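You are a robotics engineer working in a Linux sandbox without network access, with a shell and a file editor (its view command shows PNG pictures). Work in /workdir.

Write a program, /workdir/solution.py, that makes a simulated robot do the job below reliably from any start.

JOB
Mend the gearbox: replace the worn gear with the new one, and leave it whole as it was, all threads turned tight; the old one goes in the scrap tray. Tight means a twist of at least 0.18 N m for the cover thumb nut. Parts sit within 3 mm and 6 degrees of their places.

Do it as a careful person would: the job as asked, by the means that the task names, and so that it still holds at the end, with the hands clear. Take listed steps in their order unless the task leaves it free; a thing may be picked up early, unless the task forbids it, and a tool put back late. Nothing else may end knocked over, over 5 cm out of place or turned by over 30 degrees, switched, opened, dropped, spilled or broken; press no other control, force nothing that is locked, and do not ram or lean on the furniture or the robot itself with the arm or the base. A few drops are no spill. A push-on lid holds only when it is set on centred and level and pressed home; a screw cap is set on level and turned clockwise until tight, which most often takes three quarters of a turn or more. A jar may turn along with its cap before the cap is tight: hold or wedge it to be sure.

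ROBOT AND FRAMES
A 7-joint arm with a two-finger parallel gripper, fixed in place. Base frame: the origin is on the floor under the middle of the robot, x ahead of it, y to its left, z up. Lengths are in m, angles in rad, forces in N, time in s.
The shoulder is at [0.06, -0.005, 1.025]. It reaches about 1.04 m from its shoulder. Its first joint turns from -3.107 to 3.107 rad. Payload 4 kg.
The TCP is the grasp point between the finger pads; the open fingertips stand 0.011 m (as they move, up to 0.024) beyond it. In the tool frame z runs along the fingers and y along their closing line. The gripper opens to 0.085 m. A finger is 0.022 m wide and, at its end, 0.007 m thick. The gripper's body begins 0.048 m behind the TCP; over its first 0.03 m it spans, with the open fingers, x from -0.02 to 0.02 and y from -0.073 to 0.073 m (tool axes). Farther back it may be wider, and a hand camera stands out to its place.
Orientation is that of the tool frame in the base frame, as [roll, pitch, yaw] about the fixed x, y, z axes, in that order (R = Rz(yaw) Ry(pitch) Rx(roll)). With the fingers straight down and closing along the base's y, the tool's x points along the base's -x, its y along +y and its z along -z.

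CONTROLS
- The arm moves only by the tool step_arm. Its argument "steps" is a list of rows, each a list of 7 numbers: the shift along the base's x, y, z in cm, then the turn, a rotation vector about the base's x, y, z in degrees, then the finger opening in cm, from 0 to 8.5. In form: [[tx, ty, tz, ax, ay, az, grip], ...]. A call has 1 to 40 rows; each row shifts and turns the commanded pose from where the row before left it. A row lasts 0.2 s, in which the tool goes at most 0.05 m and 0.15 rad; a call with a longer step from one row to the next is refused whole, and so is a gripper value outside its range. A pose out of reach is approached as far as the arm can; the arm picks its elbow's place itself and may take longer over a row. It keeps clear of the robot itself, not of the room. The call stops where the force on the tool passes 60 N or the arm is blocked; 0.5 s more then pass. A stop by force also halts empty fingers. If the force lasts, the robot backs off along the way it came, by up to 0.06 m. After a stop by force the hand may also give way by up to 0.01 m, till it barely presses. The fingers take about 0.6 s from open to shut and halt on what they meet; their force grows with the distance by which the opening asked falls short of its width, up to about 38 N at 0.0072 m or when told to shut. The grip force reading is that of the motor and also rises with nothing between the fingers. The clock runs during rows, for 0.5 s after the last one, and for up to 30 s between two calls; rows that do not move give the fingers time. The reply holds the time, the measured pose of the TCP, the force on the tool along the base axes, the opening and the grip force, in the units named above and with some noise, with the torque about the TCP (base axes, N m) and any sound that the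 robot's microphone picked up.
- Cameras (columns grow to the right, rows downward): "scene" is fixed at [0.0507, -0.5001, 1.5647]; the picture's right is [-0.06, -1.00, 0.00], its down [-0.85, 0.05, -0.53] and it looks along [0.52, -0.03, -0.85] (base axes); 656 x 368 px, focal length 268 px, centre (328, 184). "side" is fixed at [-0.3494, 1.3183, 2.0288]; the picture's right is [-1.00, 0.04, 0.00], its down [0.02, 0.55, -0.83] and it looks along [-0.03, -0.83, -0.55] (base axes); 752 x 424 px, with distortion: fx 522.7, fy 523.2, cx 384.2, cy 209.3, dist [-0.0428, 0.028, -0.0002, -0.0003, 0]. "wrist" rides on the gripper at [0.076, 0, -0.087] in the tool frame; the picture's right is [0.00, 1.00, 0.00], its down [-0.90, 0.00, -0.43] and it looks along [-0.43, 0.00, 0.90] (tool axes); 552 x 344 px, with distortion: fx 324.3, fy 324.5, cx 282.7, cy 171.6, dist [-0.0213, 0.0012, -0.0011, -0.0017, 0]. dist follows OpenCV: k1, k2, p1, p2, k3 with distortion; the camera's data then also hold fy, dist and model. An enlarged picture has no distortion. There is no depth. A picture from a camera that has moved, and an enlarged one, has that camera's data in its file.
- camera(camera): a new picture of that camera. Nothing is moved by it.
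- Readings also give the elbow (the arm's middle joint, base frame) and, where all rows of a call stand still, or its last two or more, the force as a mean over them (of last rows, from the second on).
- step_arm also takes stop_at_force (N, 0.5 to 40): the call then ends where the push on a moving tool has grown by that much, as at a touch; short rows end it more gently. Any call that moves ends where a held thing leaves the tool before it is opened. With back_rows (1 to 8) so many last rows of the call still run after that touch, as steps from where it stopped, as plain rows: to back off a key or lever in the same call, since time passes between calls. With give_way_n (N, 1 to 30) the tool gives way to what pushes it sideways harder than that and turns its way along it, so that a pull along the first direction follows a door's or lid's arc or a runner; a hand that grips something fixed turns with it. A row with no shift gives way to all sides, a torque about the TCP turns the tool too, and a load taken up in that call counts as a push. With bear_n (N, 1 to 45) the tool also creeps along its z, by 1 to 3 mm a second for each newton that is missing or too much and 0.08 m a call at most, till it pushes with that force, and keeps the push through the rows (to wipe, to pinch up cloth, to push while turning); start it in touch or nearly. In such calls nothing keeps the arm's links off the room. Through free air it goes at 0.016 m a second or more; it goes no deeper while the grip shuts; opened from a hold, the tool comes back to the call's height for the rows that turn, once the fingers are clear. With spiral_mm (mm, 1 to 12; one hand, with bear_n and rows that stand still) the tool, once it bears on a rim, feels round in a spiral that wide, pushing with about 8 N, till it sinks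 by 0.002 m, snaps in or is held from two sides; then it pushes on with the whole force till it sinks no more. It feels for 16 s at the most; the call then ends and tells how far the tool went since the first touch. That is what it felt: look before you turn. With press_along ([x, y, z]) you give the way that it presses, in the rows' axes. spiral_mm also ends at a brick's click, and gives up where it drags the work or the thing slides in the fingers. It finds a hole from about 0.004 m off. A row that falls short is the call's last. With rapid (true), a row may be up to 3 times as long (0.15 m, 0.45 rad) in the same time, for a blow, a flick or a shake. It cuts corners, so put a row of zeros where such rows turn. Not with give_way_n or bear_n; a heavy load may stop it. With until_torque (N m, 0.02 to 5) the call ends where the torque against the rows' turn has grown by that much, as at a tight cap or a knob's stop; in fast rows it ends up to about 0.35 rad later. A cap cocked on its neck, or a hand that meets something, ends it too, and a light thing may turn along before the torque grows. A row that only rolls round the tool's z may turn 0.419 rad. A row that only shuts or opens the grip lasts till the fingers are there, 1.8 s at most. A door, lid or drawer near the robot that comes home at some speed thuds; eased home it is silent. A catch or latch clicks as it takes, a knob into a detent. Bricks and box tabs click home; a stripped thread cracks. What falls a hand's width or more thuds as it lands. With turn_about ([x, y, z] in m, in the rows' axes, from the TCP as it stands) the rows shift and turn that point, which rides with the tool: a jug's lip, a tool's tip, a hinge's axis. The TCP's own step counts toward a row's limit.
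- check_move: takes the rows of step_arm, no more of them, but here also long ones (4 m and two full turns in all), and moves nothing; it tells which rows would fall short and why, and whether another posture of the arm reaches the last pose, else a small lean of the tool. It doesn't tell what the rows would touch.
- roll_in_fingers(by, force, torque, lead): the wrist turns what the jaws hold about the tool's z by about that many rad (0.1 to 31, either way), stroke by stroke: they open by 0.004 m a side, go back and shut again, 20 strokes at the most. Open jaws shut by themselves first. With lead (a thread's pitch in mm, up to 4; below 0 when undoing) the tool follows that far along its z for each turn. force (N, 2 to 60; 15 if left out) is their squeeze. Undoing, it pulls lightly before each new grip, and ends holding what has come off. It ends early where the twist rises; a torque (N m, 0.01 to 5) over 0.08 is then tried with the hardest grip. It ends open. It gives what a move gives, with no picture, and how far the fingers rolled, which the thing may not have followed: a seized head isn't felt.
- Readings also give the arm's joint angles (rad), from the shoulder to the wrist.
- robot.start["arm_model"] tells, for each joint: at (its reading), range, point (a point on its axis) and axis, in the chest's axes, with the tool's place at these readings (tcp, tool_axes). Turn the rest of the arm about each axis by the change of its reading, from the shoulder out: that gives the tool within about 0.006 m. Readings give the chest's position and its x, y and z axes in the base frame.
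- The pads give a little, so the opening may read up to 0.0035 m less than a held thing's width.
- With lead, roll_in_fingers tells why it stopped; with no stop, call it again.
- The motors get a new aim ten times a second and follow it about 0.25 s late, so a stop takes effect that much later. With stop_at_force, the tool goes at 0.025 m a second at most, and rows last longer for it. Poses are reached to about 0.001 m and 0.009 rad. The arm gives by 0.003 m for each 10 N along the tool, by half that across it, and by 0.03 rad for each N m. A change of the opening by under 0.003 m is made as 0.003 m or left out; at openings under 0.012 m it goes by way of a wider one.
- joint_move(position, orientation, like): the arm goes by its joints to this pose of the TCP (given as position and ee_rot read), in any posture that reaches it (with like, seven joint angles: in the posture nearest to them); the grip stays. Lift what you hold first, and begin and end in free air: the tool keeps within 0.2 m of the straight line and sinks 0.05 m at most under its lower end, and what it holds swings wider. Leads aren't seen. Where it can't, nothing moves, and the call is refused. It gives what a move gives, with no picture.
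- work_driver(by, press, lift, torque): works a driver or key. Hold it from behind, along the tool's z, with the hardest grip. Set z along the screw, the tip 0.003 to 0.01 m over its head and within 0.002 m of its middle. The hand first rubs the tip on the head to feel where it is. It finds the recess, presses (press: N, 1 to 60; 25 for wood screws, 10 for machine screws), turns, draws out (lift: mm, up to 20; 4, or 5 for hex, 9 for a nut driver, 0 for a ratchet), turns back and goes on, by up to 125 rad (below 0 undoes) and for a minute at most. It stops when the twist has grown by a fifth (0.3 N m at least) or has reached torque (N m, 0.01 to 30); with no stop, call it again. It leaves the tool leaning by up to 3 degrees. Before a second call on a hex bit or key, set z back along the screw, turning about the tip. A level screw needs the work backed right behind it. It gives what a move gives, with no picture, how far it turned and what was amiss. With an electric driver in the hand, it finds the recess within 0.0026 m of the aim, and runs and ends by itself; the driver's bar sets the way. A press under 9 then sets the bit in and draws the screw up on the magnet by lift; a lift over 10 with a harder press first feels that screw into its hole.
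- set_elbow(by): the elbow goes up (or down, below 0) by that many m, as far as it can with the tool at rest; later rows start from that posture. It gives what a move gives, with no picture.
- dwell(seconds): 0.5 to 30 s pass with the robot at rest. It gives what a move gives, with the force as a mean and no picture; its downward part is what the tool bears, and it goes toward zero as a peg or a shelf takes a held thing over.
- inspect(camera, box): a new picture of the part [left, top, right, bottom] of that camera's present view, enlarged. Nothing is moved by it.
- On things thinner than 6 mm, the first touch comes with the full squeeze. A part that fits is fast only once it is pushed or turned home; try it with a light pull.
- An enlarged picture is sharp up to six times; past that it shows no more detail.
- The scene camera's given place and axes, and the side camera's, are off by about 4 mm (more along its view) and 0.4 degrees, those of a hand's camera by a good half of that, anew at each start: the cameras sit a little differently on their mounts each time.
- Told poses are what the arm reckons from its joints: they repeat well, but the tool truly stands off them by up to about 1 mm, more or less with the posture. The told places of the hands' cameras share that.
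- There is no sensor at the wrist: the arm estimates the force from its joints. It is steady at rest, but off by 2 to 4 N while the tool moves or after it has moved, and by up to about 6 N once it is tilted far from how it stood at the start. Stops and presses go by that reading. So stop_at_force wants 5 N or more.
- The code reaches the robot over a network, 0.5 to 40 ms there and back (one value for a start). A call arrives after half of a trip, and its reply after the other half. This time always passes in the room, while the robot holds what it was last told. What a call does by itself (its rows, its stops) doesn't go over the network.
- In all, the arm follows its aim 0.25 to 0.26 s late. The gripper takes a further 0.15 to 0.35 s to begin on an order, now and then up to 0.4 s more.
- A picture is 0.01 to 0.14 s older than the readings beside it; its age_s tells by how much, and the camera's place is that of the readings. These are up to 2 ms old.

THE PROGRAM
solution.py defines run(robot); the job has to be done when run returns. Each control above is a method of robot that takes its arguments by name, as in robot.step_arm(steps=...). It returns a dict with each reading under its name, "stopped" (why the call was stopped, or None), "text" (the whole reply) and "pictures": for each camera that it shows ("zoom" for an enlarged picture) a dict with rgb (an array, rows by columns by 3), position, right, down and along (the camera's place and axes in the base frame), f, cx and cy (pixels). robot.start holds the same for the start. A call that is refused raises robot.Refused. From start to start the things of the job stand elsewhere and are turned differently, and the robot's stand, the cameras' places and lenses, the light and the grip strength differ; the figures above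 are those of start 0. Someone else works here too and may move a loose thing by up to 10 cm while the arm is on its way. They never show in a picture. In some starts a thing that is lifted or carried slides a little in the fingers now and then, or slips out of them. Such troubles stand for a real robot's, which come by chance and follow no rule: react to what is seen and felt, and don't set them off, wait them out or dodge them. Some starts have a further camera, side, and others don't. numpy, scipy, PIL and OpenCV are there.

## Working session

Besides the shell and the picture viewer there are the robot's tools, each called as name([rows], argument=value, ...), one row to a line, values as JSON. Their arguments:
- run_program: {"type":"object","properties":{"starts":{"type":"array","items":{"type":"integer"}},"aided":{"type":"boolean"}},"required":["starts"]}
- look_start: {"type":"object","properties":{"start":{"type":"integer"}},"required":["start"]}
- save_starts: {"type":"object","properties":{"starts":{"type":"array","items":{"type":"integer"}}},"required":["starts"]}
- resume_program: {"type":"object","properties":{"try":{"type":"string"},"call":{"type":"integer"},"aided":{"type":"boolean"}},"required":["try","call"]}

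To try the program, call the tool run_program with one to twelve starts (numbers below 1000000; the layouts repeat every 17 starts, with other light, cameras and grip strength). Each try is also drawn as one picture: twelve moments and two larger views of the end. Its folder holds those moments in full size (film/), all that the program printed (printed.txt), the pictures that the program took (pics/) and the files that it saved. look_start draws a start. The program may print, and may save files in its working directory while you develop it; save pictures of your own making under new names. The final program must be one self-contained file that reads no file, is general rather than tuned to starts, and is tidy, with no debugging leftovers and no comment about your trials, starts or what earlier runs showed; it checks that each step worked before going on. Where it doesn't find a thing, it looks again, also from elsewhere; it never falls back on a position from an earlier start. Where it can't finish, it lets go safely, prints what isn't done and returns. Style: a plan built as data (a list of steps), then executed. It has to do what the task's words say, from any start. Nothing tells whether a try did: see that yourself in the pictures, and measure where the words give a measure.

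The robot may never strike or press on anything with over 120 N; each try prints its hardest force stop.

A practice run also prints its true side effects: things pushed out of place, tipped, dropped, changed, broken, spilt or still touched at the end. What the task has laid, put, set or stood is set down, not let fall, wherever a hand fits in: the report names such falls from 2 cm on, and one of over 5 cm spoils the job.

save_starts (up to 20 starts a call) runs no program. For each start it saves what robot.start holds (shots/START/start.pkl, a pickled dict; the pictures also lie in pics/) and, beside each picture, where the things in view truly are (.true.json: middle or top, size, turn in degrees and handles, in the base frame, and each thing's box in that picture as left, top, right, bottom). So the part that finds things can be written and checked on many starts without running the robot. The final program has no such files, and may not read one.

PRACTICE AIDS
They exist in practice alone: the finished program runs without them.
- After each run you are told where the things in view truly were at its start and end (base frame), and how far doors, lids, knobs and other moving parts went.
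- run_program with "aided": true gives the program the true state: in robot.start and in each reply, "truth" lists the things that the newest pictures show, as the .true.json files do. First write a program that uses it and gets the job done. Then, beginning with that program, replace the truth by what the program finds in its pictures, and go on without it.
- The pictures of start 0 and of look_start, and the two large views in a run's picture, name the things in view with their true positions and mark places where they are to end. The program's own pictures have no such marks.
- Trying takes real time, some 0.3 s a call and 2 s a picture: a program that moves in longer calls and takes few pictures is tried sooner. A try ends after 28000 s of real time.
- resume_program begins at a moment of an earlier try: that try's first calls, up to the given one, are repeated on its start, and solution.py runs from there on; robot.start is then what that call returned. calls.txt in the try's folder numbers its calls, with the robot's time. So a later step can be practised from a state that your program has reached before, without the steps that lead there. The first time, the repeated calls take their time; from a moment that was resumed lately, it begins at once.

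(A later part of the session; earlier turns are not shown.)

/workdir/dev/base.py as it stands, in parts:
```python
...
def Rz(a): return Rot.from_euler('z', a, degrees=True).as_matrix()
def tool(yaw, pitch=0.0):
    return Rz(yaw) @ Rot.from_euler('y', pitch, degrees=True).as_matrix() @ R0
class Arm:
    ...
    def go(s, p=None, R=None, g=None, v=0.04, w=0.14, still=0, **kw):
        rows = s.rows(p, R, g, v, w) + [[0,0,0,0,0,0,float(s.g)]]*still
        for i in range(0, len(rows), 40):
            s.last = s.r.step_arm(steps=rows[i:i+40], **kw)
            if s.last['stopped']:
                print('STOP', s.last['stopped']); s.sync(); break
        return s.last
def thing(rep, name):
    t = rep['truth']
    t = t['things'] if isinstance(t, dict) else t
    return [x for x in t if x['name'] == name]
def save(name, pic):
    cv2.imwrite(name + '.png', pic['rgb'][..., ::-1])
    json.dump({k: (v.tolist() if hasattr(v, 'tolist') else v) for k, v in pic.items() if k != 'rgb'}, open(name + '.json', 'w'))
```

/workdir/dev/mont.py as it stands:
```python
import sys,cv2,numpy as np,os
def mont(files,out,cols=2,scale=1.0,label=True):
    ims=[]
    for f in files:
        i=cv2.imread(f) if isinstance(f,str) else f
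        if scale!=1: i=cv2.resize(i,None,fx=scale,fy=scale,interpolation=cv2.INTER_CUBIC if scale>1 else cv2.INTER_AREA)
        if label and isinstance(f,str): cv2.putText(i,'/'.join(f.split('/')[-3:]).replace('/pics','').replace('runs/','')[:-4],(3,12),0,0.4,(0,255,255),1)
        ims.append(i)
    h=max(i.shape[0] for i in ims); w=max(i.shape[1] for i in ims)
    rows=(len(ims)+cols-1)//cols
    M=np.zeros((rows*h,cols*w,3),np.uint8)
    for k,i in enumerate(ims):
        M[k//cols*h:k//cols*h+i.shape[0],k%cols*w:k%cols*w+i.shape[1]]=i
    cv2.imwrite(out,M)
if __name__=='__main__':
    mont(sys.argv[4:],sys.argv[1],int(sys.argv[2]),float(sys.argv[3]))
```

View /workdir/view/a.png

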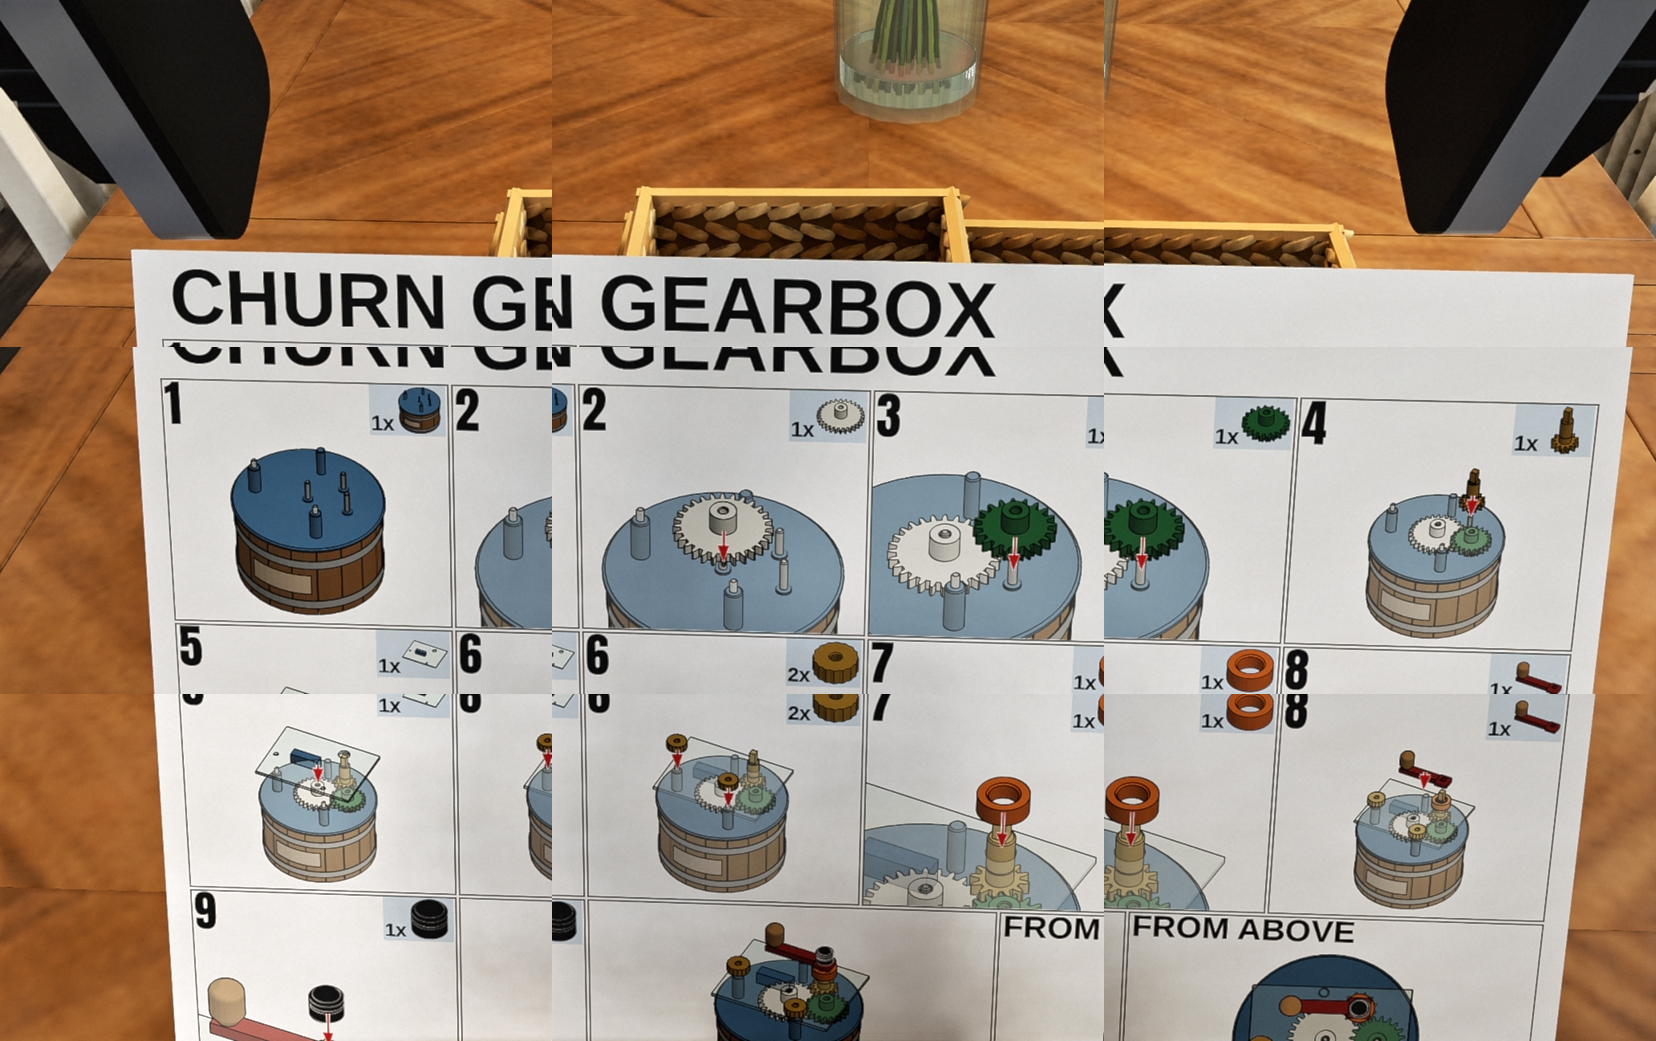

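View /workdir/view/b.png

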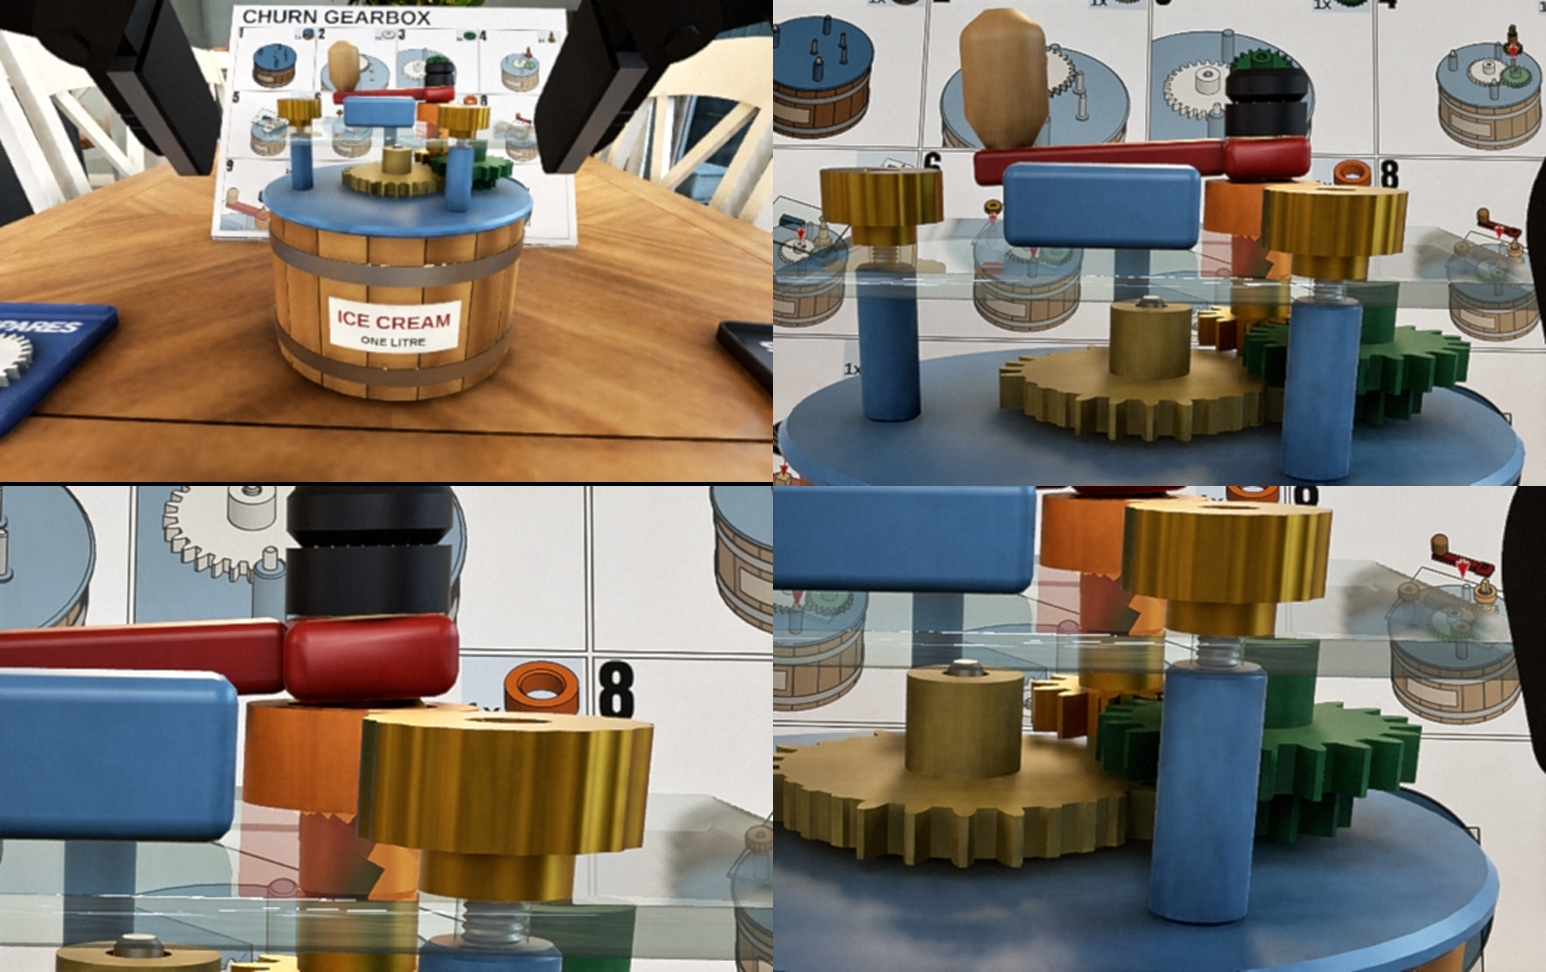

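```bash
cd /workdir; cat >> dev/base.py <<'EOF'
def proj(pic, P):
    d = np.array(P) - pic['position']
    return np.array([pic['cx'] + pic['f']*(d@pic['right'])/(d@pic['along']), pic['cy'] + pic['f']*(d@pic['down'])/(d@pic['along'])])
def pose(r): return np.array(r['position']), Rot.from_euler('xyz', r['ee_rot']).as_matrix()
def err(a):
    p, R = pose(a.last)
    return np.round((p - a.p)*1000, 2), np.round(Rot.from_matrix(R @ a.R.T).as_rotvec(degrees=True), 2)
CAMP = np.array([0.076, 0, -0.087]); CAMR = np.array([[0,1,0],[-0.9022,0,-0.4312],[-0.4312,0,0.9022]])
def zoom(a, P, half, name=None):
    p, R = pose(a.last)
    q = CAMR @ (R.T @ (np.array(P) - p) - CAMP)
    u, v = 282.7 + 324.3*q[0]/q[2], 171.6 + 324.3*q[1]/q[2]
    h = max(29, 324.3*half/q[2]); w = h*1.6
    box = [int(max(0, u-w)), int(max(0, v-h)), int(min(552, u+w)), int(min(344, v+h))]
    r = a.r.inspect(camera='wrist', box=box)
    pic = dict(r['pictures']['zoom']); pic['tcp'] = p; pic['rot'] = R; pic['opening'] = a.last['opening']
    if 'truth' in r: pic['truth'] = r['truth']
    if name: save(name, pic)
    return r
EOF
cat dev/base.py > solution.py; cat >> solution.py <<'EOF'
def run(robot):
    a = Arm(robot)
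    c = np.array(thing(robot.start, 'ice cream churn')[0]['centre']); c[2] = 0
    ex, ey = Rz(-135)[:, 0], Rz(-135)[:, 1]
    L = lambda x, y, z: c + x*ex + y*ey + [0, 0, z]
    def rep(t): print(t, *err(a), a.last['contact_force'], a.last['wrist_torque'], a.last['clock'], a.last['joint angles'])
    r = a.go(L(0, 0.0, 1.10), tool(45)); rep('arrive')
    for i in range(3): a.go(); rep('still')
    a.go(L(0, 0.0, 1.00), tool(45)); rep('down')
    for i in range(2): a.go(); rep('still')
    for d in ([0.0003,0,0],[0.0003,0,0],[0,0.0003,0],[0,0.0003,0],[0,0,0.0003],[-0.0006,-0.0006,-0.0003]):
        a.go(a.p + d); rep(str(d))
    a.go(R=tool(45.3)); rep('yaw')
    a.go(R=tool(45, 0.3)); rep('pitch')
    for yaw in (-45, 0, 45, 90, 135, 180, 225):
        a.go(L(0, 0, 1.0), tool(yaw), still=2); rep(f'yaw {yaw}')
        zoom(a, L(0,0,0.905), 0.06, f'cal_{yaw}')
        print(a.last.get("joints allow a turn about the tool's z of"))
EOF
```

```text
(no output)
```

run_program(starts=[0], aided=true)

```text
start 0: the program ran to its end; ended at 30 s after 29 calls; force stops 0; side effects: none; picture: runs/004_start0/film.png
truly, at the start (base frame, m): ice cream churn middle [0.46, -0.477, 0.827], turned -135.0 degrees; new gear middle [0.595, -0.229, 0.764], turned -134.0 degrees; green double gear middle [0.424, -0.512, 0.877], turned -135.0 degrees; brass drive pinion middle [0.464, -0.522, 0.897], turned -135.0 degrees; clear gear cover middle [0.455, -0.476, 0.907], turned -135.0 degrees; orange spacer collar middle [0.464, -0.521, 0.907], turned -135.0 degrees; red churn crank middle [0.488, -0.497, 0.934], turned -135.0 degrees; cover thumb nut middle [0.495, -0.424, 0.909], turned -135.0 degrees; cover thumb nut middle [0.397, -0.462, 0.909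], turned -135.0 degrees; black crank cap middle [0.464, -0.521, 0.933], turned -135.0 degrees; worn gear middle [0.46, -0.477, 0.874], turned -135.0 degrees; icream scrap top [0.199, -0.637, 0.752], turned -142.0 degrees; blue spares tray middle [0.602, -0.236, 0.756], turned -134.0 degrees
truly, at the end (base frame, m): ice cream churn middle [0.46, -0.477, 0.827], turned -135.0 degrees; new gear middle [0.595, -0.229, 0.764], turned -134.0 degrees; green double gear middle [0.424, -0.512, 0.877], turned -135.0 degrees; brass drive pinion middle [0.464, -0.522, 0.897], turned -135.0 degrees; clear gear cover middle [0.455, -0.476, 0.907], turned -135.0 degrees; orange spacer collar middle [0.464, -0.521, 0.907], turned -135.0 degrees; red churn crank middle [0.488, -0.497, 0.934], turned -135.0 degrees; cover thumb nut middle [0.495, -0.424, 0.909], turned -135.0 degrees; cover thumb nut middle [0.397, -0.462, 0.909], turned -135.0 degrees; black crank cap middle [0.464, -0.521, 0.933], turned -135.0 degrees; worn gear middle [0.46, -0.477, 0.874], turned -135.0 degrees; icream scrap top [0.199, -0.637, 0.752], turned -142.0 degrees; churn leaflet middle [0.658, -0.674, 0.881], turned -135.0 degrees; blue spares tray middle [0.602, -0.236, 0.756], turned -134.0 degrees; scrap tray middle [0.199, -0.637, 0.756], turned -142.0 degrees
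l [-0.5  0.7 -0.2] [ 0.02 -0.31 -0.22] [2.4, -1.1, 3.1] [0.01, 0.21, -0.14] 6.8 [-0.703, 0.834, 0.496, 0.78, -0.363, 1.588, -1.314]
still [-0.5  0.7 -0.2] [ 0.02 -0.31 -0.22] [2.5, -1.1, 3.2] [0.0, 0.23, -0.14] 7.5 [-0.703, 0.834, 0.496, 0.78, -0.363, 1.588, -1.314]
[0.0003, 0, 0] [-0.8  0.7 -0.1] [ 0.02 -0.31 -0.22] [2.5, -1.0, 3.2] [0.0, 0.23, -0.13] 8.2 [-0.703, 0.834, 0.496, 0.78, -0.363, 1.588, -1.314]
[0.0003, 0, 0] [-0.   0.4 -0.3] [ 0.02 -0.31 -0.22] [-0.3, -0.5, 4.1] [-0.03, -0.17, -0.1] 8.9 [-0.703, 0.836, 0.496, 0.775, -0.365, 1.59, -1.316]
[0, 0.0003, 0] [-0.   0.1 -0.2] [ 0.02 -0.31 -0.22] [-0.3, -0.5, 4.1] [-0.03, -0.16, -0.1] 9.7 [-0.703, 0.836, 0.496, 0.775, -0.365, 1.59, -1.316]
[0, 0.0003, 0] [-0.  -0.1 -0.2] [ 0.02 -0.31 -0.22] [-0.3, -0.4, 4.1] [-0.03, -0.16, -0.11] 10.4 [-0.703, 0.836, 0.496, 0.775, -0.365, 1.59, -1.316]
[0, 0, 0.0003] [-0.  -0.1 -0.5] [ 0.02 -0.31 -0.22] [-0.3, -0.5, 4.1] [-0.03, -0.15, -0.1] 11.1 [-0.703, 0.836, 0.496, 0.775, -0.365, 1.59, -1.316]
[-0.0006, -0.0006, -0.0003] [-0.4  0.5 -0.2] [ 0.02 -0.31 -0.22] [1.1, -1.0, 3.6] [0.07, 0.07, -0.11] 11.8 [-0.703, 0.834, 0.496, 0.78, -0.363, 1.588, -1.314]
yaw [ 0.3  0.3 -0.1] [-0.11  0.06 -0.17] [2.5, 0.3, 3.3] [-0.13, 0.37, -0.19] 12.6 [-0.703, 0.84, 0.496, 0.768, -0.361, 1.597, -1.312]
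pitch [-0.2  0.7  0.1] [ 0.11 -0.15  0.13] [2.5, -0.7, 2.7] [-0.01, 0.43, -0.23] 13.3 [-0.703, 0.836, 0.496, 0.773, -0.361, 1.593, -1.312]
yaw -45 [-0.3  0.4 -0.6] [ 0.19  0.06 -0.13] [0.9, 0.7, 2.9] [-0.03, 0.21, -0.22] 16.6 [-0.621, 0.878, 0.77, 0.773, -0.567, 1.646, -2.798]
[0.349, -6.283]
yaw 0 [0.1 0.6 0.2] [0.21 0.11 0.02] [2.1, 0.5, 2.7] [0.02, 0.36, -0.26] 18.8 [-0.665, 0.857, 0.625, 0.766, -0.459, 1.621, -2.058]
[1.047, -5.411]
yaw 45 [0.1 0.3 0.2] [-0.06  0.19  0.01] [1.0, -0.3, 1.6] [0.09, 0.2, -0.31] 20.9 [-0.709, 0.84, 0.48, 0.764, -0.347, 1.599, -1.323]
[1.92, -4.712]
yaw 90 [-0.1  0.1 -0.2] [ 0.11  0.03 -0.01] [1.9, -0.7, 2.1] [0.23, 0.43, -0.17] 23.1 [-0.761, 0.827, 0.328, 0.763, -0.241, 1.58, -0.585]
[2.618, -3.84]
yaw 135 [ 0.1  0.4 -0.1] [-0.06  0.23 -0.09] [0.1, 1.1, 2.4] [-0.11, 0.14, -0.16] 25.3 [-0.812, 0.82, 0.18, 0.759, -0.127, 1.571, 0.147]
[3.491, -3.142]
yaw 180 [-0.1  0.1 -0.2] [ 0.21  0.11 -0.  ] [0.1, 0.1, 1.4] [0.06, 0.06, -0.06] 27.4 [-0.866, 0.824, 0.026, 0.749, -0.019, 1.571, 0.885]
[4.189, -2.269]
yaw 225 [-0.4  0.5  0.3] [-0.11 -0.02 -0.19] [0.5, -1.3, 2.3] [0.34, 0.04, -0.06] 29.6 [-0.916, 0.824, -0.122, 0.757, 0.091, 1.562, 1.616]
[5.061, -1.571]
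```

```bash
cd /workdir; ls runs/004_start0/; P=runs/004_start0; python3 dev/mont.py view/a.png 3 1 $P/cal_-45.png $P/cal_0.png $P/cal_45.png $P/cal_90.png $P/cal_135.png $P/cal_180.png; python3 -c "
import json
for y in (-45,0,45,90,135,180,225):
    d=json.load(open(f'runs/004_start0/cal_{y}.json'))
    import numpy as np
    R=np.array(d['rot']); print(R.T@(np.array(d['position'])-d['tcp']), R.T@d['along'], R.T@d['right'], d['f'],d['cx'],d['cy'])
"
```

```text
cal_-45.json
cal_-45.png
cal_0.json
cal_0.png
cal_135.json
cal_135.png
cal_180.json
cal_180.png
cal_225.json
cal_225.png
cal_45.json
cal_45.png
cal_90.json
cal_90.png
calls.txt
film
film.png
pics
printed.txt
solution.py
[ 0.07606508  0.00082085 -0.087071  ] [-4.31495855e-01 -7.15124167e-05  9.02110604e-01] [-4.87129704e-04  9.99995500e-01 -2.08824010e-04] 562.5 276.3 200.2
[ 0.07527388  0.00074297 -0.08694752] [-0.43190544 -0.00161555  0.90193801] [-9.02944546e-04  1.00000117e+00  1.39084875e-03] 562.6 278.1 203.0
[ 0.07478996  0.0004357  -0.08687544] [-0.4303683  -0.00123804  0.90271213] [-8.99791039e-04  9.99989945e-01  9.89936077e-04] 562.5 276.3 202.9
[ 0.07472597 -0.00036366 -0.08704986] [-0.42869418 -0.00164776  0.90345838] [-3.93925993e-04  9.99999214e-01  1.79344366e-03] 562.5 276.3 202.9
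[ 0.07541439 -0.00072793 -0.08695418] [-0.4281121  -0.0014265   0.90365874] [-9.48758700e-04  9.99995726e-01  1.09453009e-03] 562.5 276.3 203.8
[ 0.07602625 -0.00091238 -0.08694951] [-0.42929454  0.00114475  0.90316211] [-9.53998031e-05  1.00000181e+00 -1.29246531e-03] 562.5 274.6 202.9
[ 0.07656251 -0.00026337 -0.08697714] [-0.43035447  0.00151284  0.90263436] [ 2.83772252e-04  9.99998878e-01 -1.50763610e-03] 562.5 274.6 202.9
```

View /workdir/view/a.png

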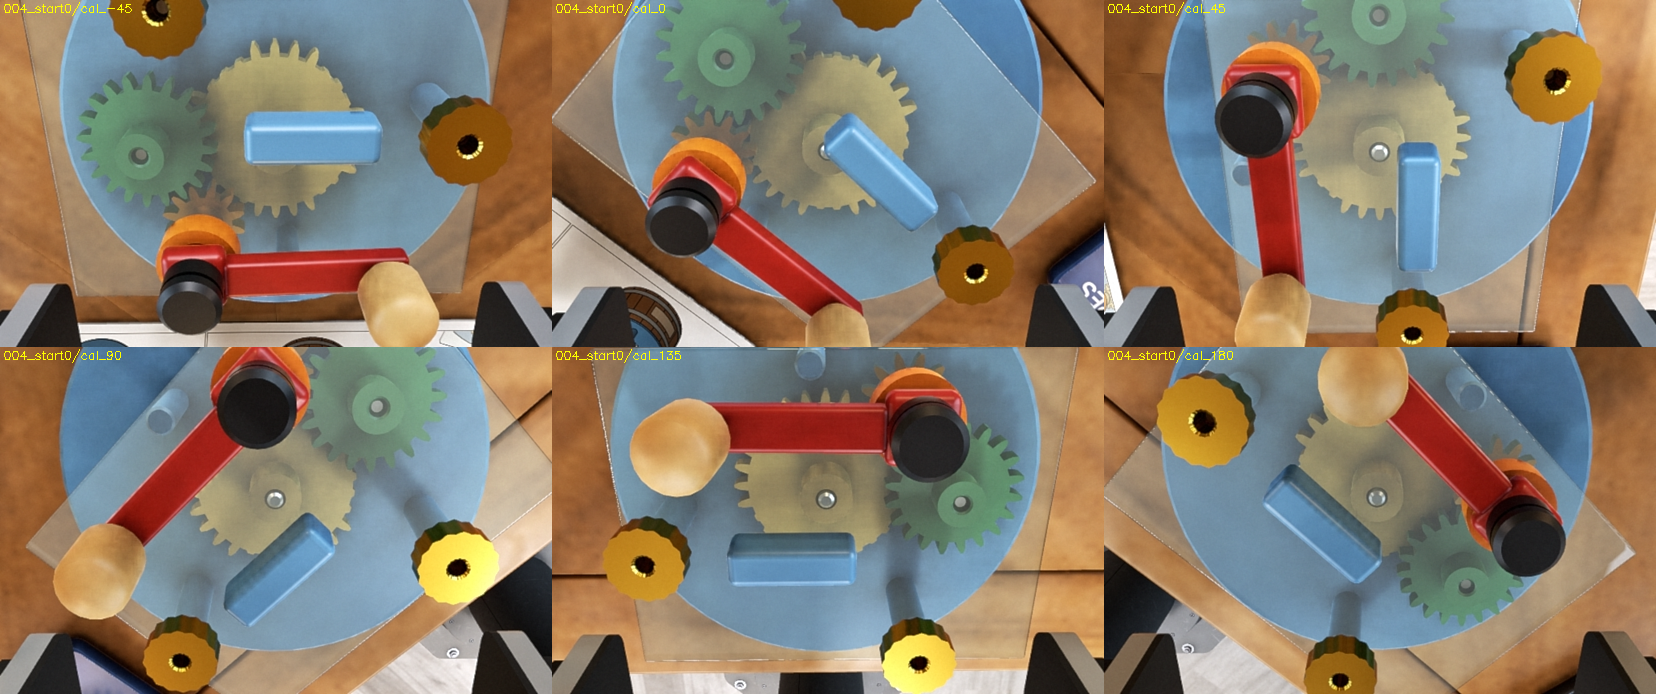

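```bash
cd /workdir; cat >> dev/base.py <<'EOF'
C0 = np.array([0.45962, -0.47730, 0]); EX, EY = Rz(-135)[:, 0], Rz(-135)[:, 1]
def L(x, y, z): return C0 + x*EX + y*EY + [0, 0, z]
def loc(p): d = np.array(p) - C0; return np.round(np.array([d@EX, d@EY, d[2]])*1000, 1)
def rep(a, t):
    r = a.last
    print(t, loc(r['position']), *err(a), 'F', r['contact_force'], 'T', r['wrist_torque'], 'o', r['opening'], r['finger_force'], 't', r['clock'], r['stopped'] or '', [v for k, v in r.items() if 'sound' in k or 'hear' in k or 'micro' in k])
def tr(r, *names):
    for x in r['truth']:
        if any(n in x['name'] for n in names): print('   truth', x['name'], loc(x.get('centre', x.get('top'))), x['yaw'], x.get('tilt'), x.get('foot_top_z'))
def dz(a, d, **kw): return a.go(a.p + [0, 0, d], **kw)
def putdown(a, x, y, z, g, name, *names):
    a.go([*a.p[:2], 1.0]); a.go(L(x, y, 1.0)); a.go(L(x, y, z + 0.01)); rep(a, 'over')
    a.go(L(x, y, z - 0.006), v=0.002, stop_at_force=5); rep(a, 'touch')
    a.go(g=g, still=2); rep(a, 'open')
    dz(a, 0.05)
    tr(zoom(a, L(x, y, 0.76), 0.045, name), *names)
    a.go([*a.p[:2], 1.0])
EOF
cat dev/base.py > solution.py; cat >> solution.py <<'EOF'
def run(robot):
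    a = Arm(robot)
    px, py = 0.0285, 0.0343
    a.go(L(px, py, 1.05), tool(45), g=4.0)
    a.go(L(px, py, 0.951), still=1); rep(a, 'at cap')
    zoom(a, L(px, py, 0.93), 0.03, 'cap_before')
    a.go(g=0); rep(a, 'shut')
    print(a.last['text'])
    for i in range(12):
        dz(a, 0.0015); rep(a, 'pull')
    dz(a, 0.02)
    tr(zoom(a, a.p - [0,0,0.03], 0.03, 'cap_hand'), 'cap', 'pinion', 'crank', 'churn')
    putdown(a, -0.16, 0.04, 0.951 - 0.924 + 0.748, 4.0, 'cap_table', 'cap')
    a.go(L(px, py, 1.0)); a.go(L(px, py, 0.97))
    tr(zoom(a, L(px, py, 0.92), 0.025, 'crank_before'), 'pinion', 'crank')
    a.go(L(px, py, 0.9385), still=1); rep(a, 'at crank')
    a.go(g=0); rep(a, 'shut')
    for i in range(8):
        dz(a, 0.003); rep(a, 'pull')
    dz(a, 0.02)
    tr(zoom(a, a.p - [0,0,0.03], 0.04, 'crank_hand'), 'pinion', 'crank', 'churn')
    putdown(a, -0.20, 0.11, 0.9385 - 0.913 + 0.748, 4.0, 'crank_table', 'crank')
    a.go(L(px, py, 1.0), g=4.6); a.go(L(px, py, 0.96))
    tr(zoom(a, L(px, py, 0.92), 0.025, 'collar_before'), 'pinion', 'collar')
    a.go(L(px, py, 0.927), still=1); rep(a, 'at collar')
    a.go(g=0); rep(a, 'shut')
    for i in range(4):
        dz(a, 0.005); rep(a, 'pull')
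    dz(a, 0.03)
    tr(zoom(a, a.p - [0,0,0.03], 0.03, 'collar_hand'), 'pinion', 'collar', 'churn')
    putdown(a, -0.23, 0.04, 0.927 - 0.901 + 0.748, 4.6, 'collar_table', 'collar')
EOF
```

```text
(no output)
```

run_program(starts=[0], aided=true)

```text
start 0: the program ran to its end; ended at 66 s after 68 calls; force stops 1, the hardest at 68 N; side effects: none; picture: runs/005_start0/film.png
truly, at the start (base frame, m): ice cream churn middle [0.46, -0.477, 0.827], turned -135.0 degrees; new gear middle [0.595, -0.229, 0.764], turned -134.0 degrees; green double gear middle [0.424, -0.512, 0.877], turned -135.0 degrees; brass drive pinion middle [0.464, -0.522, 0.897], turned -135.0 degrees; clear gear cover middle [0.455, -0.476, 0.907], turned -135.0 degrees; orange spacer collar middle [0.464, -0.521, 0.907], turned -135.0 degrees; red churn crank middle [0.488, -0.497, 0.934], turned -135.0 degrees; cover thumb nut middle [0.495, -0.424, 0.909], turned -135.0 degrees; cover thumb nut middle [0.397, -0.462, 0.909], turned -135.0 degrees; black crank cap middle [0.464, -0.521, 0.933], turned -135.0 degrees; worn gear middle [0.46, -0.477, 0.874], turned -135.0 degrees; icream scrap top [0.199, -0.637, 0.752], turned -142.0 degrees; blue spares tray middle [0.602, -0.236, 0.756], turned -134.0 degrees
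truly, at the end (base frame, m): ice cream churn middle [0.46, -0.476, 0.827], turned -135.0 degrees; new gear middle [0.595, -0.229, 0.764], turned -134.0 degrees; green double gear middle [0.424, -0.512, 0.877], turned -135.0 degrees; brass drive pinion middle [0.463, -0.522, 0.897], turned -138.0 degrees; clear gear cover middle [0.455, -0.476, 0.907], turned -135.0 degrees; orange spacer collar middle [0.651, -0.345, 0.754], turned -139.0 degrees; red churn crank middle [0.582, -0.488, 0.759], turned 110.0 degrees; cover thumb nut middle [0.495, -0.424, 0.909], turned -135.0 degrees; cover thumb nut middle [0.397, -0.462, 0.909], turned -135.0 degrees; black crank cap middle [0.535, -0.355, 0.756], turned 63.0 degrees; worn gear middle [0.46, -0.476, 0.874], turned -135.0 degrees; icream scrap top [0.199, -0.637, 0.752], turned -142.0 degrees; blue spares tray middle [0.602, -0.236, 0.756], turned -134.0 degrees; churn leaflet middle [0.658, -0.675, 0.881], turned -135.0 degrees
5, -0.1] o 0.0221 38.2 t 43.7 stopped in row 3: the force on the tool changed by as much as was asked; the commanded pose now lies on the row's line, as far along as the tool got []
open [-66.4  66.9 924.7] [-0.3 -1.2 -1. ] [0. 0. 0.] F [1.2, 0.7, 3.5] T [0.08, 0.09, -0.07] o 0.0403 0.1 t 45.2  ['thud']
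   truth red churn crank [-79.   94.1 759. ] 110.0 90 [0.748, 0.77]
   truth black crank cap [-139.8  -33.2  756. ] 63.0 180 [0.748, 0.764]
   truth brass drive pinion [ 29.2  34.  897. ] -137.0 0 [0.862, 0.931]
   truth orange spacer collar [ 29.2  34.  907. ] -137.0 0 [0.901, 0.913]
at collar [ 29.6  34.8 926.7] [-0.42 -1.19 -0.3 ] [-0.08  0.08 -0.  ] F [2.0, -0.1, 1.5] T [0.09, 0.36, -0.32] o 0.0464 0.1 t 49.9  []
shut [ 29.5  34.7 926.4] [-0.42 -0.99 -0.6 ] [-0.04  0.04  0.06] F [1.2, 0.4, 1.7] T [0.04, 0.26, -0.32] o 0.0301 37.6 t 51.5  []
pull [ 29.5  34.1 931. ] [-0.82 -0.59 -1.  ] [-0.08  0.08 -0.06] F [0.9, 1.3, 1.7] T [-0.13, 0.26, -0.21] o 0.0301 37.0 t 52.2  []
pull [ 29.9  34.9 936.9] [-0.52 -1.39 -0.1 ] [-0.08  0.08  0.11] F [1.5, 1.6, 1.9] T [0.02, 0.28, -0.18] o 0.0301 37.6 t 53.0  []
pull [ 30.   34.8 941.3] [-0.72 -1.39 -0.7 ] [-0.08  0.08 -0.  ] F [1.4, 0.1, 1.4] T [0.12, 0.1, -0.15] o 0.0301 37.0 t 53.7  []
pull [ 29.6  34.7 946.9] [-0.52 -1.09 -0.1 ] [-0.08  0.08  0.06] F [1.3, 0.1, 1.8] T [0.02, 0.05, -0.17] o 0.0301 37.8 t 54.4  []
   truth ice cream churn [-1.20e+00 -7.00e-01  8.27e+02] -135.0 0 [0.748, 0.906]
   truth brass drive pinion [ 29.2  34.  897. ] -138.0 0 [0.862, 0.931]
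   truth orange spacer collar [ 29.9  34.7 957. ] -139.0 1 [0.951, 0.963]
   truth red churn crank [-79.   94.1 759. ] 110.0 90 [0.748, 0.77]
   truth churn leaflet [-5.000e-01  2.801e+02  8.810e+02] -135.0 0 [0.748, 1.013]
over [-228.3   40.9  783.1] [-0.54 -1.85 -0.9 ] [-0.04  0.04  0.  ] F [1.6, -0.8, 1.6] T [0.22, 0.29, -0.37] o 0.0301 37.6 t 59.6  []
STOP stopped in row 8: the force on the tool changed by as much as was asked; the commanded pose now lies on the row's line, as far along as the tool got
touch [-229.    40.1  773.5] [0. 0. 0.] [0. 0. 0.] F [2.2, -1.5, 5.5] T [0.31, 0.44, -0.27] o 0.0301 38.1 t 61.8 stopped in row 8: the force on the tool changed by as much as was asked; the commanded pose now lies on the row's line, as far along as the tool got []
open [-229.1   40.1  773.5] [0.1 0.  0. ] [0. 0. 0.] F [2.4, -1.7, 5.0] T [0.32, 0.44, -0.28] o 0.0461 0.1 t 63.4  []
   truth orange spacer collar [-228.9   41.8  754. ] -139.0 0 [0.748, 0.76]
```

```bash
cd /workdir; cut -c1-190 runs/005_start0/printed.txt | head -64; P=runs/005_start0; python3 dev/mont.py view/a.png 3 1 $P/cap_before.png $P/cap_hand.png $P/cap_table.png $P/crank_before.png $P/crank_hand.png $P/crank_table.png $P/collar_before.png $P/collar_hand.png $P/collar_table.png
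```

```text
at cap [ 28.7  34.4 951.6] [-0.02 -0.19  0.6 ] [ 0.02  0.02 -0.1 ] F [2.4, 0.4, 4.8] T [-0.03, 0.47, -0.29] o 0.0397 0.1 t 8.0  []
shut [ 28.6  34.5 951.6] [ 0.08 -0.19  0.6 ] [ 0.02  0.02 -0.1 ] F [2.3, -0.2, 5.2] T [0.05, 0.44, -0.29] o 0.0208 37.3 t 9.1  []
clock: 9.1
position: [0.4638, -0.5219, 0.9516]
ee_rot: [3.141, 0.0, -2.358]
contact_force: [2.3, -0.2, 5.2]
mean force: [2.35, 0.05, 5.02]
wrist_torque: [0.05, 0.44, -0.29]
opening: 0.0208
finger_force: 37.3
joint angles: [-0.613, 1.133, 1.356, 0.651, -1.138, 1.792, -1.093]
elbow: [0.368, -0.2291, 1.1969]
joints allow a turn about the tool's z of: [1.92, -4.189]
chest position: [-0.0002, 0.0001, 1.0248]
chest axes: [[1.0, 0.0, 0.0], [0.0, 1.0, 0.0], [0.0, 0.0, 1.0]]
pull [ 28.6  34.5 951.6] [ 0.08 -0.19 -0.9 ] [ 0.02  0.02 -0.1 ] F [2.3, -0.2, 3.3] T [0.04, 0.44, -0.31] o 0.0208 37.7 t 9.8  []
pull [ 28.4  34.4 954.3] [0.18 0.01 0.3 ] [ 0.02  0.02 -0.1 ] F [1.7, -0.7, 2.3] T [0.03, 0.38, -0.25] o 0.0208 37.6 t 10.6  []
pull [ 28.4  34.6 955.1] [ 0.28 -0.09 -0.4 ] [ 0.02  0.02 -0.1 ] F [2.1, -0.3, 2.7] T [-0.04, 0.44, -0.26] o 0.0208 37.7 t 11.3  []
pull [ 28.3  34.6 956.9] [ 0.38 -0.09 -0.1 ] [ 0.02  0.02 -0.1 ] F [0.6, -2.5, 2.3] T [0.29, 0.28, -0.28] o 0.0208 37.7 t 12.0  []
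pull [ 28.2  34.7 958.7] [ 0.48 -0.09  0.2 ] [ 0.02  0.02 -0.1 ] F [1.6, -0.4, 0.2] T [-0.04, 0.47, -0.24] o 0.0208 38.0 t 12.8  []
pull [ 28.4  34.4 960.3] [0.08 0.01 0.3 ] [ 0.02 -0.15 -0.1 ] F [2.4, -0.9, 0.0] T [0.12, 0.38, -0.24] o 0.0208 37.5 t 13.5  []
pull [ 28.4  34.6 960.7] [ 0.28 -0.09 -0.8 ] [ 0.02  0.02 -0.1 ] F [1.8, -1.2, 0.3] T [0.12, 0.33, -0.22] o 0.0208 37.9 t 14.2  []
pull [ 28.4  34.7 962.9] [ 0.38 -0.19 -0.1 ] [ 0.02  0.02 -0.1 ] F [1.6, -0.2, -0.3] T [-0.03, 0.39, -0.28] o 0.0208 38.2 t 14.9  []
pull [ 28.6  34.6 964.7] [ 0.18 -0.29  0.2 ] [ 0.02  0.02 -0.1 ] F [2.0, -0.7, 0.4] T [0.1, 0.56, -0.37] o 0.0208 38.1 t 15.7  []
pull [ 28.2  34.3 966.4] [0.18 0.21 0.4 ] [ 0.02 -0.15 -0.1 ] F [1.6, -3.5, -0.5] T [0.52, 0.49, -0.44] o 0.0208 38.0 t 16.4  []
pull [ 28.2  34.6 966.7] [ 0.48  0.01 -0.8 ] [ 0.02  0.02 -0.1 ] F [1.7, -1.9, -1.1] T [0.35, 0.41, -0.41] o 0.0208 37.8 t 17.1  []
pull [ 28.4  34.6 967.9] [ 0.28 -0.19 -1.1 ] [ 0.02  0.02 -0.1 ] F [1.1, -0.9, -2.1] T [0.17, 0.3, -0.35] o 0.0208 37.4 t 17.8  []
   truth ice cream churn [-5.00e-01  1.00e-01  8.27e+02] -135.0 0 [0.748, 0.906]
   truth brass drive pinion [ 29.2  34.  897. ] -133.0 2 [0.862, 0.932]
   truth red churn crank [ -6.8  33.3 932. ] -133.0 7 [0.905, 0.959]
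   truth black crank cap [ 27.1  33.3 971. ] -135.0 2 [0.963, 0.98]
   truth churn leaflet [ -1.2 279.4 881. ] -135.0 0 [0.748, 1.013]
over [-153.5   43.5  811. ] [-2.14 -7.05 26.  ] [-4.1   2.   -1.02] F [-3.8, 1.6, 39.1] T [-1.65, 2.23, -0.31] o 0.0208 37.5 t 22.6  []
STOP stopped in row 3: the force on the tool changed by as much as was asked; the commanded pose now lies on the row's line, as far along as the tool got
touch [-155.    44.4  808.3] [0. 0. 0.] [0. 0. 0.] F [1.1, 0.6, 2.8] T [-0.06, 0.02, -0.13] o 0.0208 38.0 t 23.6 stopped in row 3: the force on the tool changed by as much as was asked; the 
open [-154.4   44.4  809.1] [-0.4 -0.4  0.8] [ 0.2   0.04 -0.01] F [1.7, 1.3, 3.6] T [-0.11, 0.06, -0.15] o 0.04 0.1 t 25.1  []
   truth black crank cap [-121.4   41.8  756. ] 38.0 180 [0.748, 0.764]
   truth brass drive pinion [ 29.2  34.  897. ] -124.0 2 [0.862, 0.932]
   truth red churn crank [ -6.8  27.6 932. ] -123.0 8 [0.904, 0.959]
   truth black crank cap [-121.4   41.8  756. ] 38.0 180 [0.748, 0.764]
at crank [ 29.6  33.6 939.8] [-1.32 -0.29  1.3 ] [ 0.24 -0.17 -0.06] F [0.7, -0.5, 3.7] T [0.14, 0.15, -0.25] o 0.0397 0.0 t 30.6  []
shut [ 30.7  34.4 939.8] [-1.52 -1.59  1.3 ] [ 0.2  -0.13 -0.18] F [-0.4, -0.9, 3.4] T [0.13, 0.19, -0.33] o 0.0224 38.0 t 31.7  []
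pull [ 30.7  34.2 942.3] [-1.62 -1.49  0.8 ] [ 0.2  -0.13 -0.18] F [1.9, -0.6, 1.8] T [0.14, 0.47, -0.27] o 0.0224 37.4 t 32.5  []
pull [ 30.3  33.6 945.6] [-1.82 -0.79  1.1 ] [ 0.2  -0.13 -0.18] F [1.3, -0.7, 0.6] T [0.03, 0.36, -0.19] o 0.0221 37.1 t 33.2  []
pull [ 30.1  33.8 949.1] [-1.52 -0.79  1.6 ] [ 0.12 -0.12 -0.06] F [-0.1, -0.6, 1.4] T [0.14, 0.0, -0.11] o 0.0221 38.1 t 33.9  []
pull [ 30.4  33.9 951.9] [-1.62 -1.09  1.4 ] [ 0.08 -0.16 -0.17] F [1.3, -1.1, 1.1] T [0.27, 0.17, -0.15] o 0.0221 37.4 t 34.6  []
pull [ 30.6  34.1 955. ] [-1.62 -1.39  1.5 ] [ 0.2  -0.13 -0.18] F [1.2, -0.8, 2.2] T [0.29, 0.14, -0.23] o 0.0221 37.6 t 35.4  []
pull [ 30.6  33.9 958.3] [-1.72 -1.19  1.8 ] [ 0.2  -0.13 -0.18] F [2.5, -0.4, 2.5] T [0.15, 0.33, -0.16] o 0.0221 38.2 t 36.1  []
pull [ 30.8  33.9 961.1] [-1.92 -1.39  1.6 ] [ 0.2  -0.13 -0.18] F [1.3, -0.3, 1.3] T [0.13, 0.16, -0.24] o 0.0221 37.7 t 36.8  []
pull [ 30.4  34.1 963.9] [-1.52 -1.19  1.4 ] [ 0.2  -0.13 -0.06] F [-0.4, -1.5, 0.5] T [0.24, -0.07, -0.19] o 0.0221 37.8 t 37.5  []
   truth ice cream churn [-5.00e-01  1.00e-01  8.27e+02] -135.0 0 [0.748, 0.906]
   truth brass drive pinion [ 29.2  34.  897. ] -137.0 0 [0.862, 0.931]
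   truth red churn crank [ -7.6  35.4 977. ] -137.0 6 [0.951, 1.003]
   truth black crank cap [-121.4   41.8  756. ] 38.0 180 [0.748, 0.764]
   truth churn leaflet [ -1.2 279.4 881. ] -135.0 0 [0.748, 1.013]
STOP stopped in row 5: the force on the tool passed its limit at 68 N (the readings are from after the stop); the commanded pose is now the measured one
over [-67.2  66.2 925.7] [0. 0. 0.] [0. 0. 0.] F [0.5, -0.4, 6.5] T [0.43, 0.27, -0.07] o 0.0221 37.8 t 42.6 stopped in row 5: the force on the tool passed its limit at 68 N (the readings ar
STOP stopped in row 3: the force on the tool changed by as much as was asked; the commanded pose now lies on the row's line, as far along as the tool got
touch [-67.4  66.3 925.7] [0. 0. 0.] [0. 0. 0.] F [1.4, -0.5, 3.4] T [0.21, 0.05, -0.1] o 0.0221 38.2 t 43.7 stopped in row 3: the force on the tool changed by as much as was asked; the comm
open [-66.4  66.9 924.7] [-0.3 -1.2 -1. ] [0. 0. 0.] F [1.2, 0.7, 3.5] T [0.08, 0.09, -0.07] o 0.0403 0.1 t 45.2  ['thud']
   truth red churn crank [-79.   94.1 759. ] 110.0 90 [0.748, 0.77]
   truth black crank cap [-139.8  -33.2  756. ] 63.0 180 [0.748, 0.764]
   truth brass drive pinion [ 29.2  34.  897. ] -137.0 0 [0.862, 0.931]
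   truth orange spacer collar [ 29.2  34.  907. ] -137.0 0 [0.901, 0.913]
```

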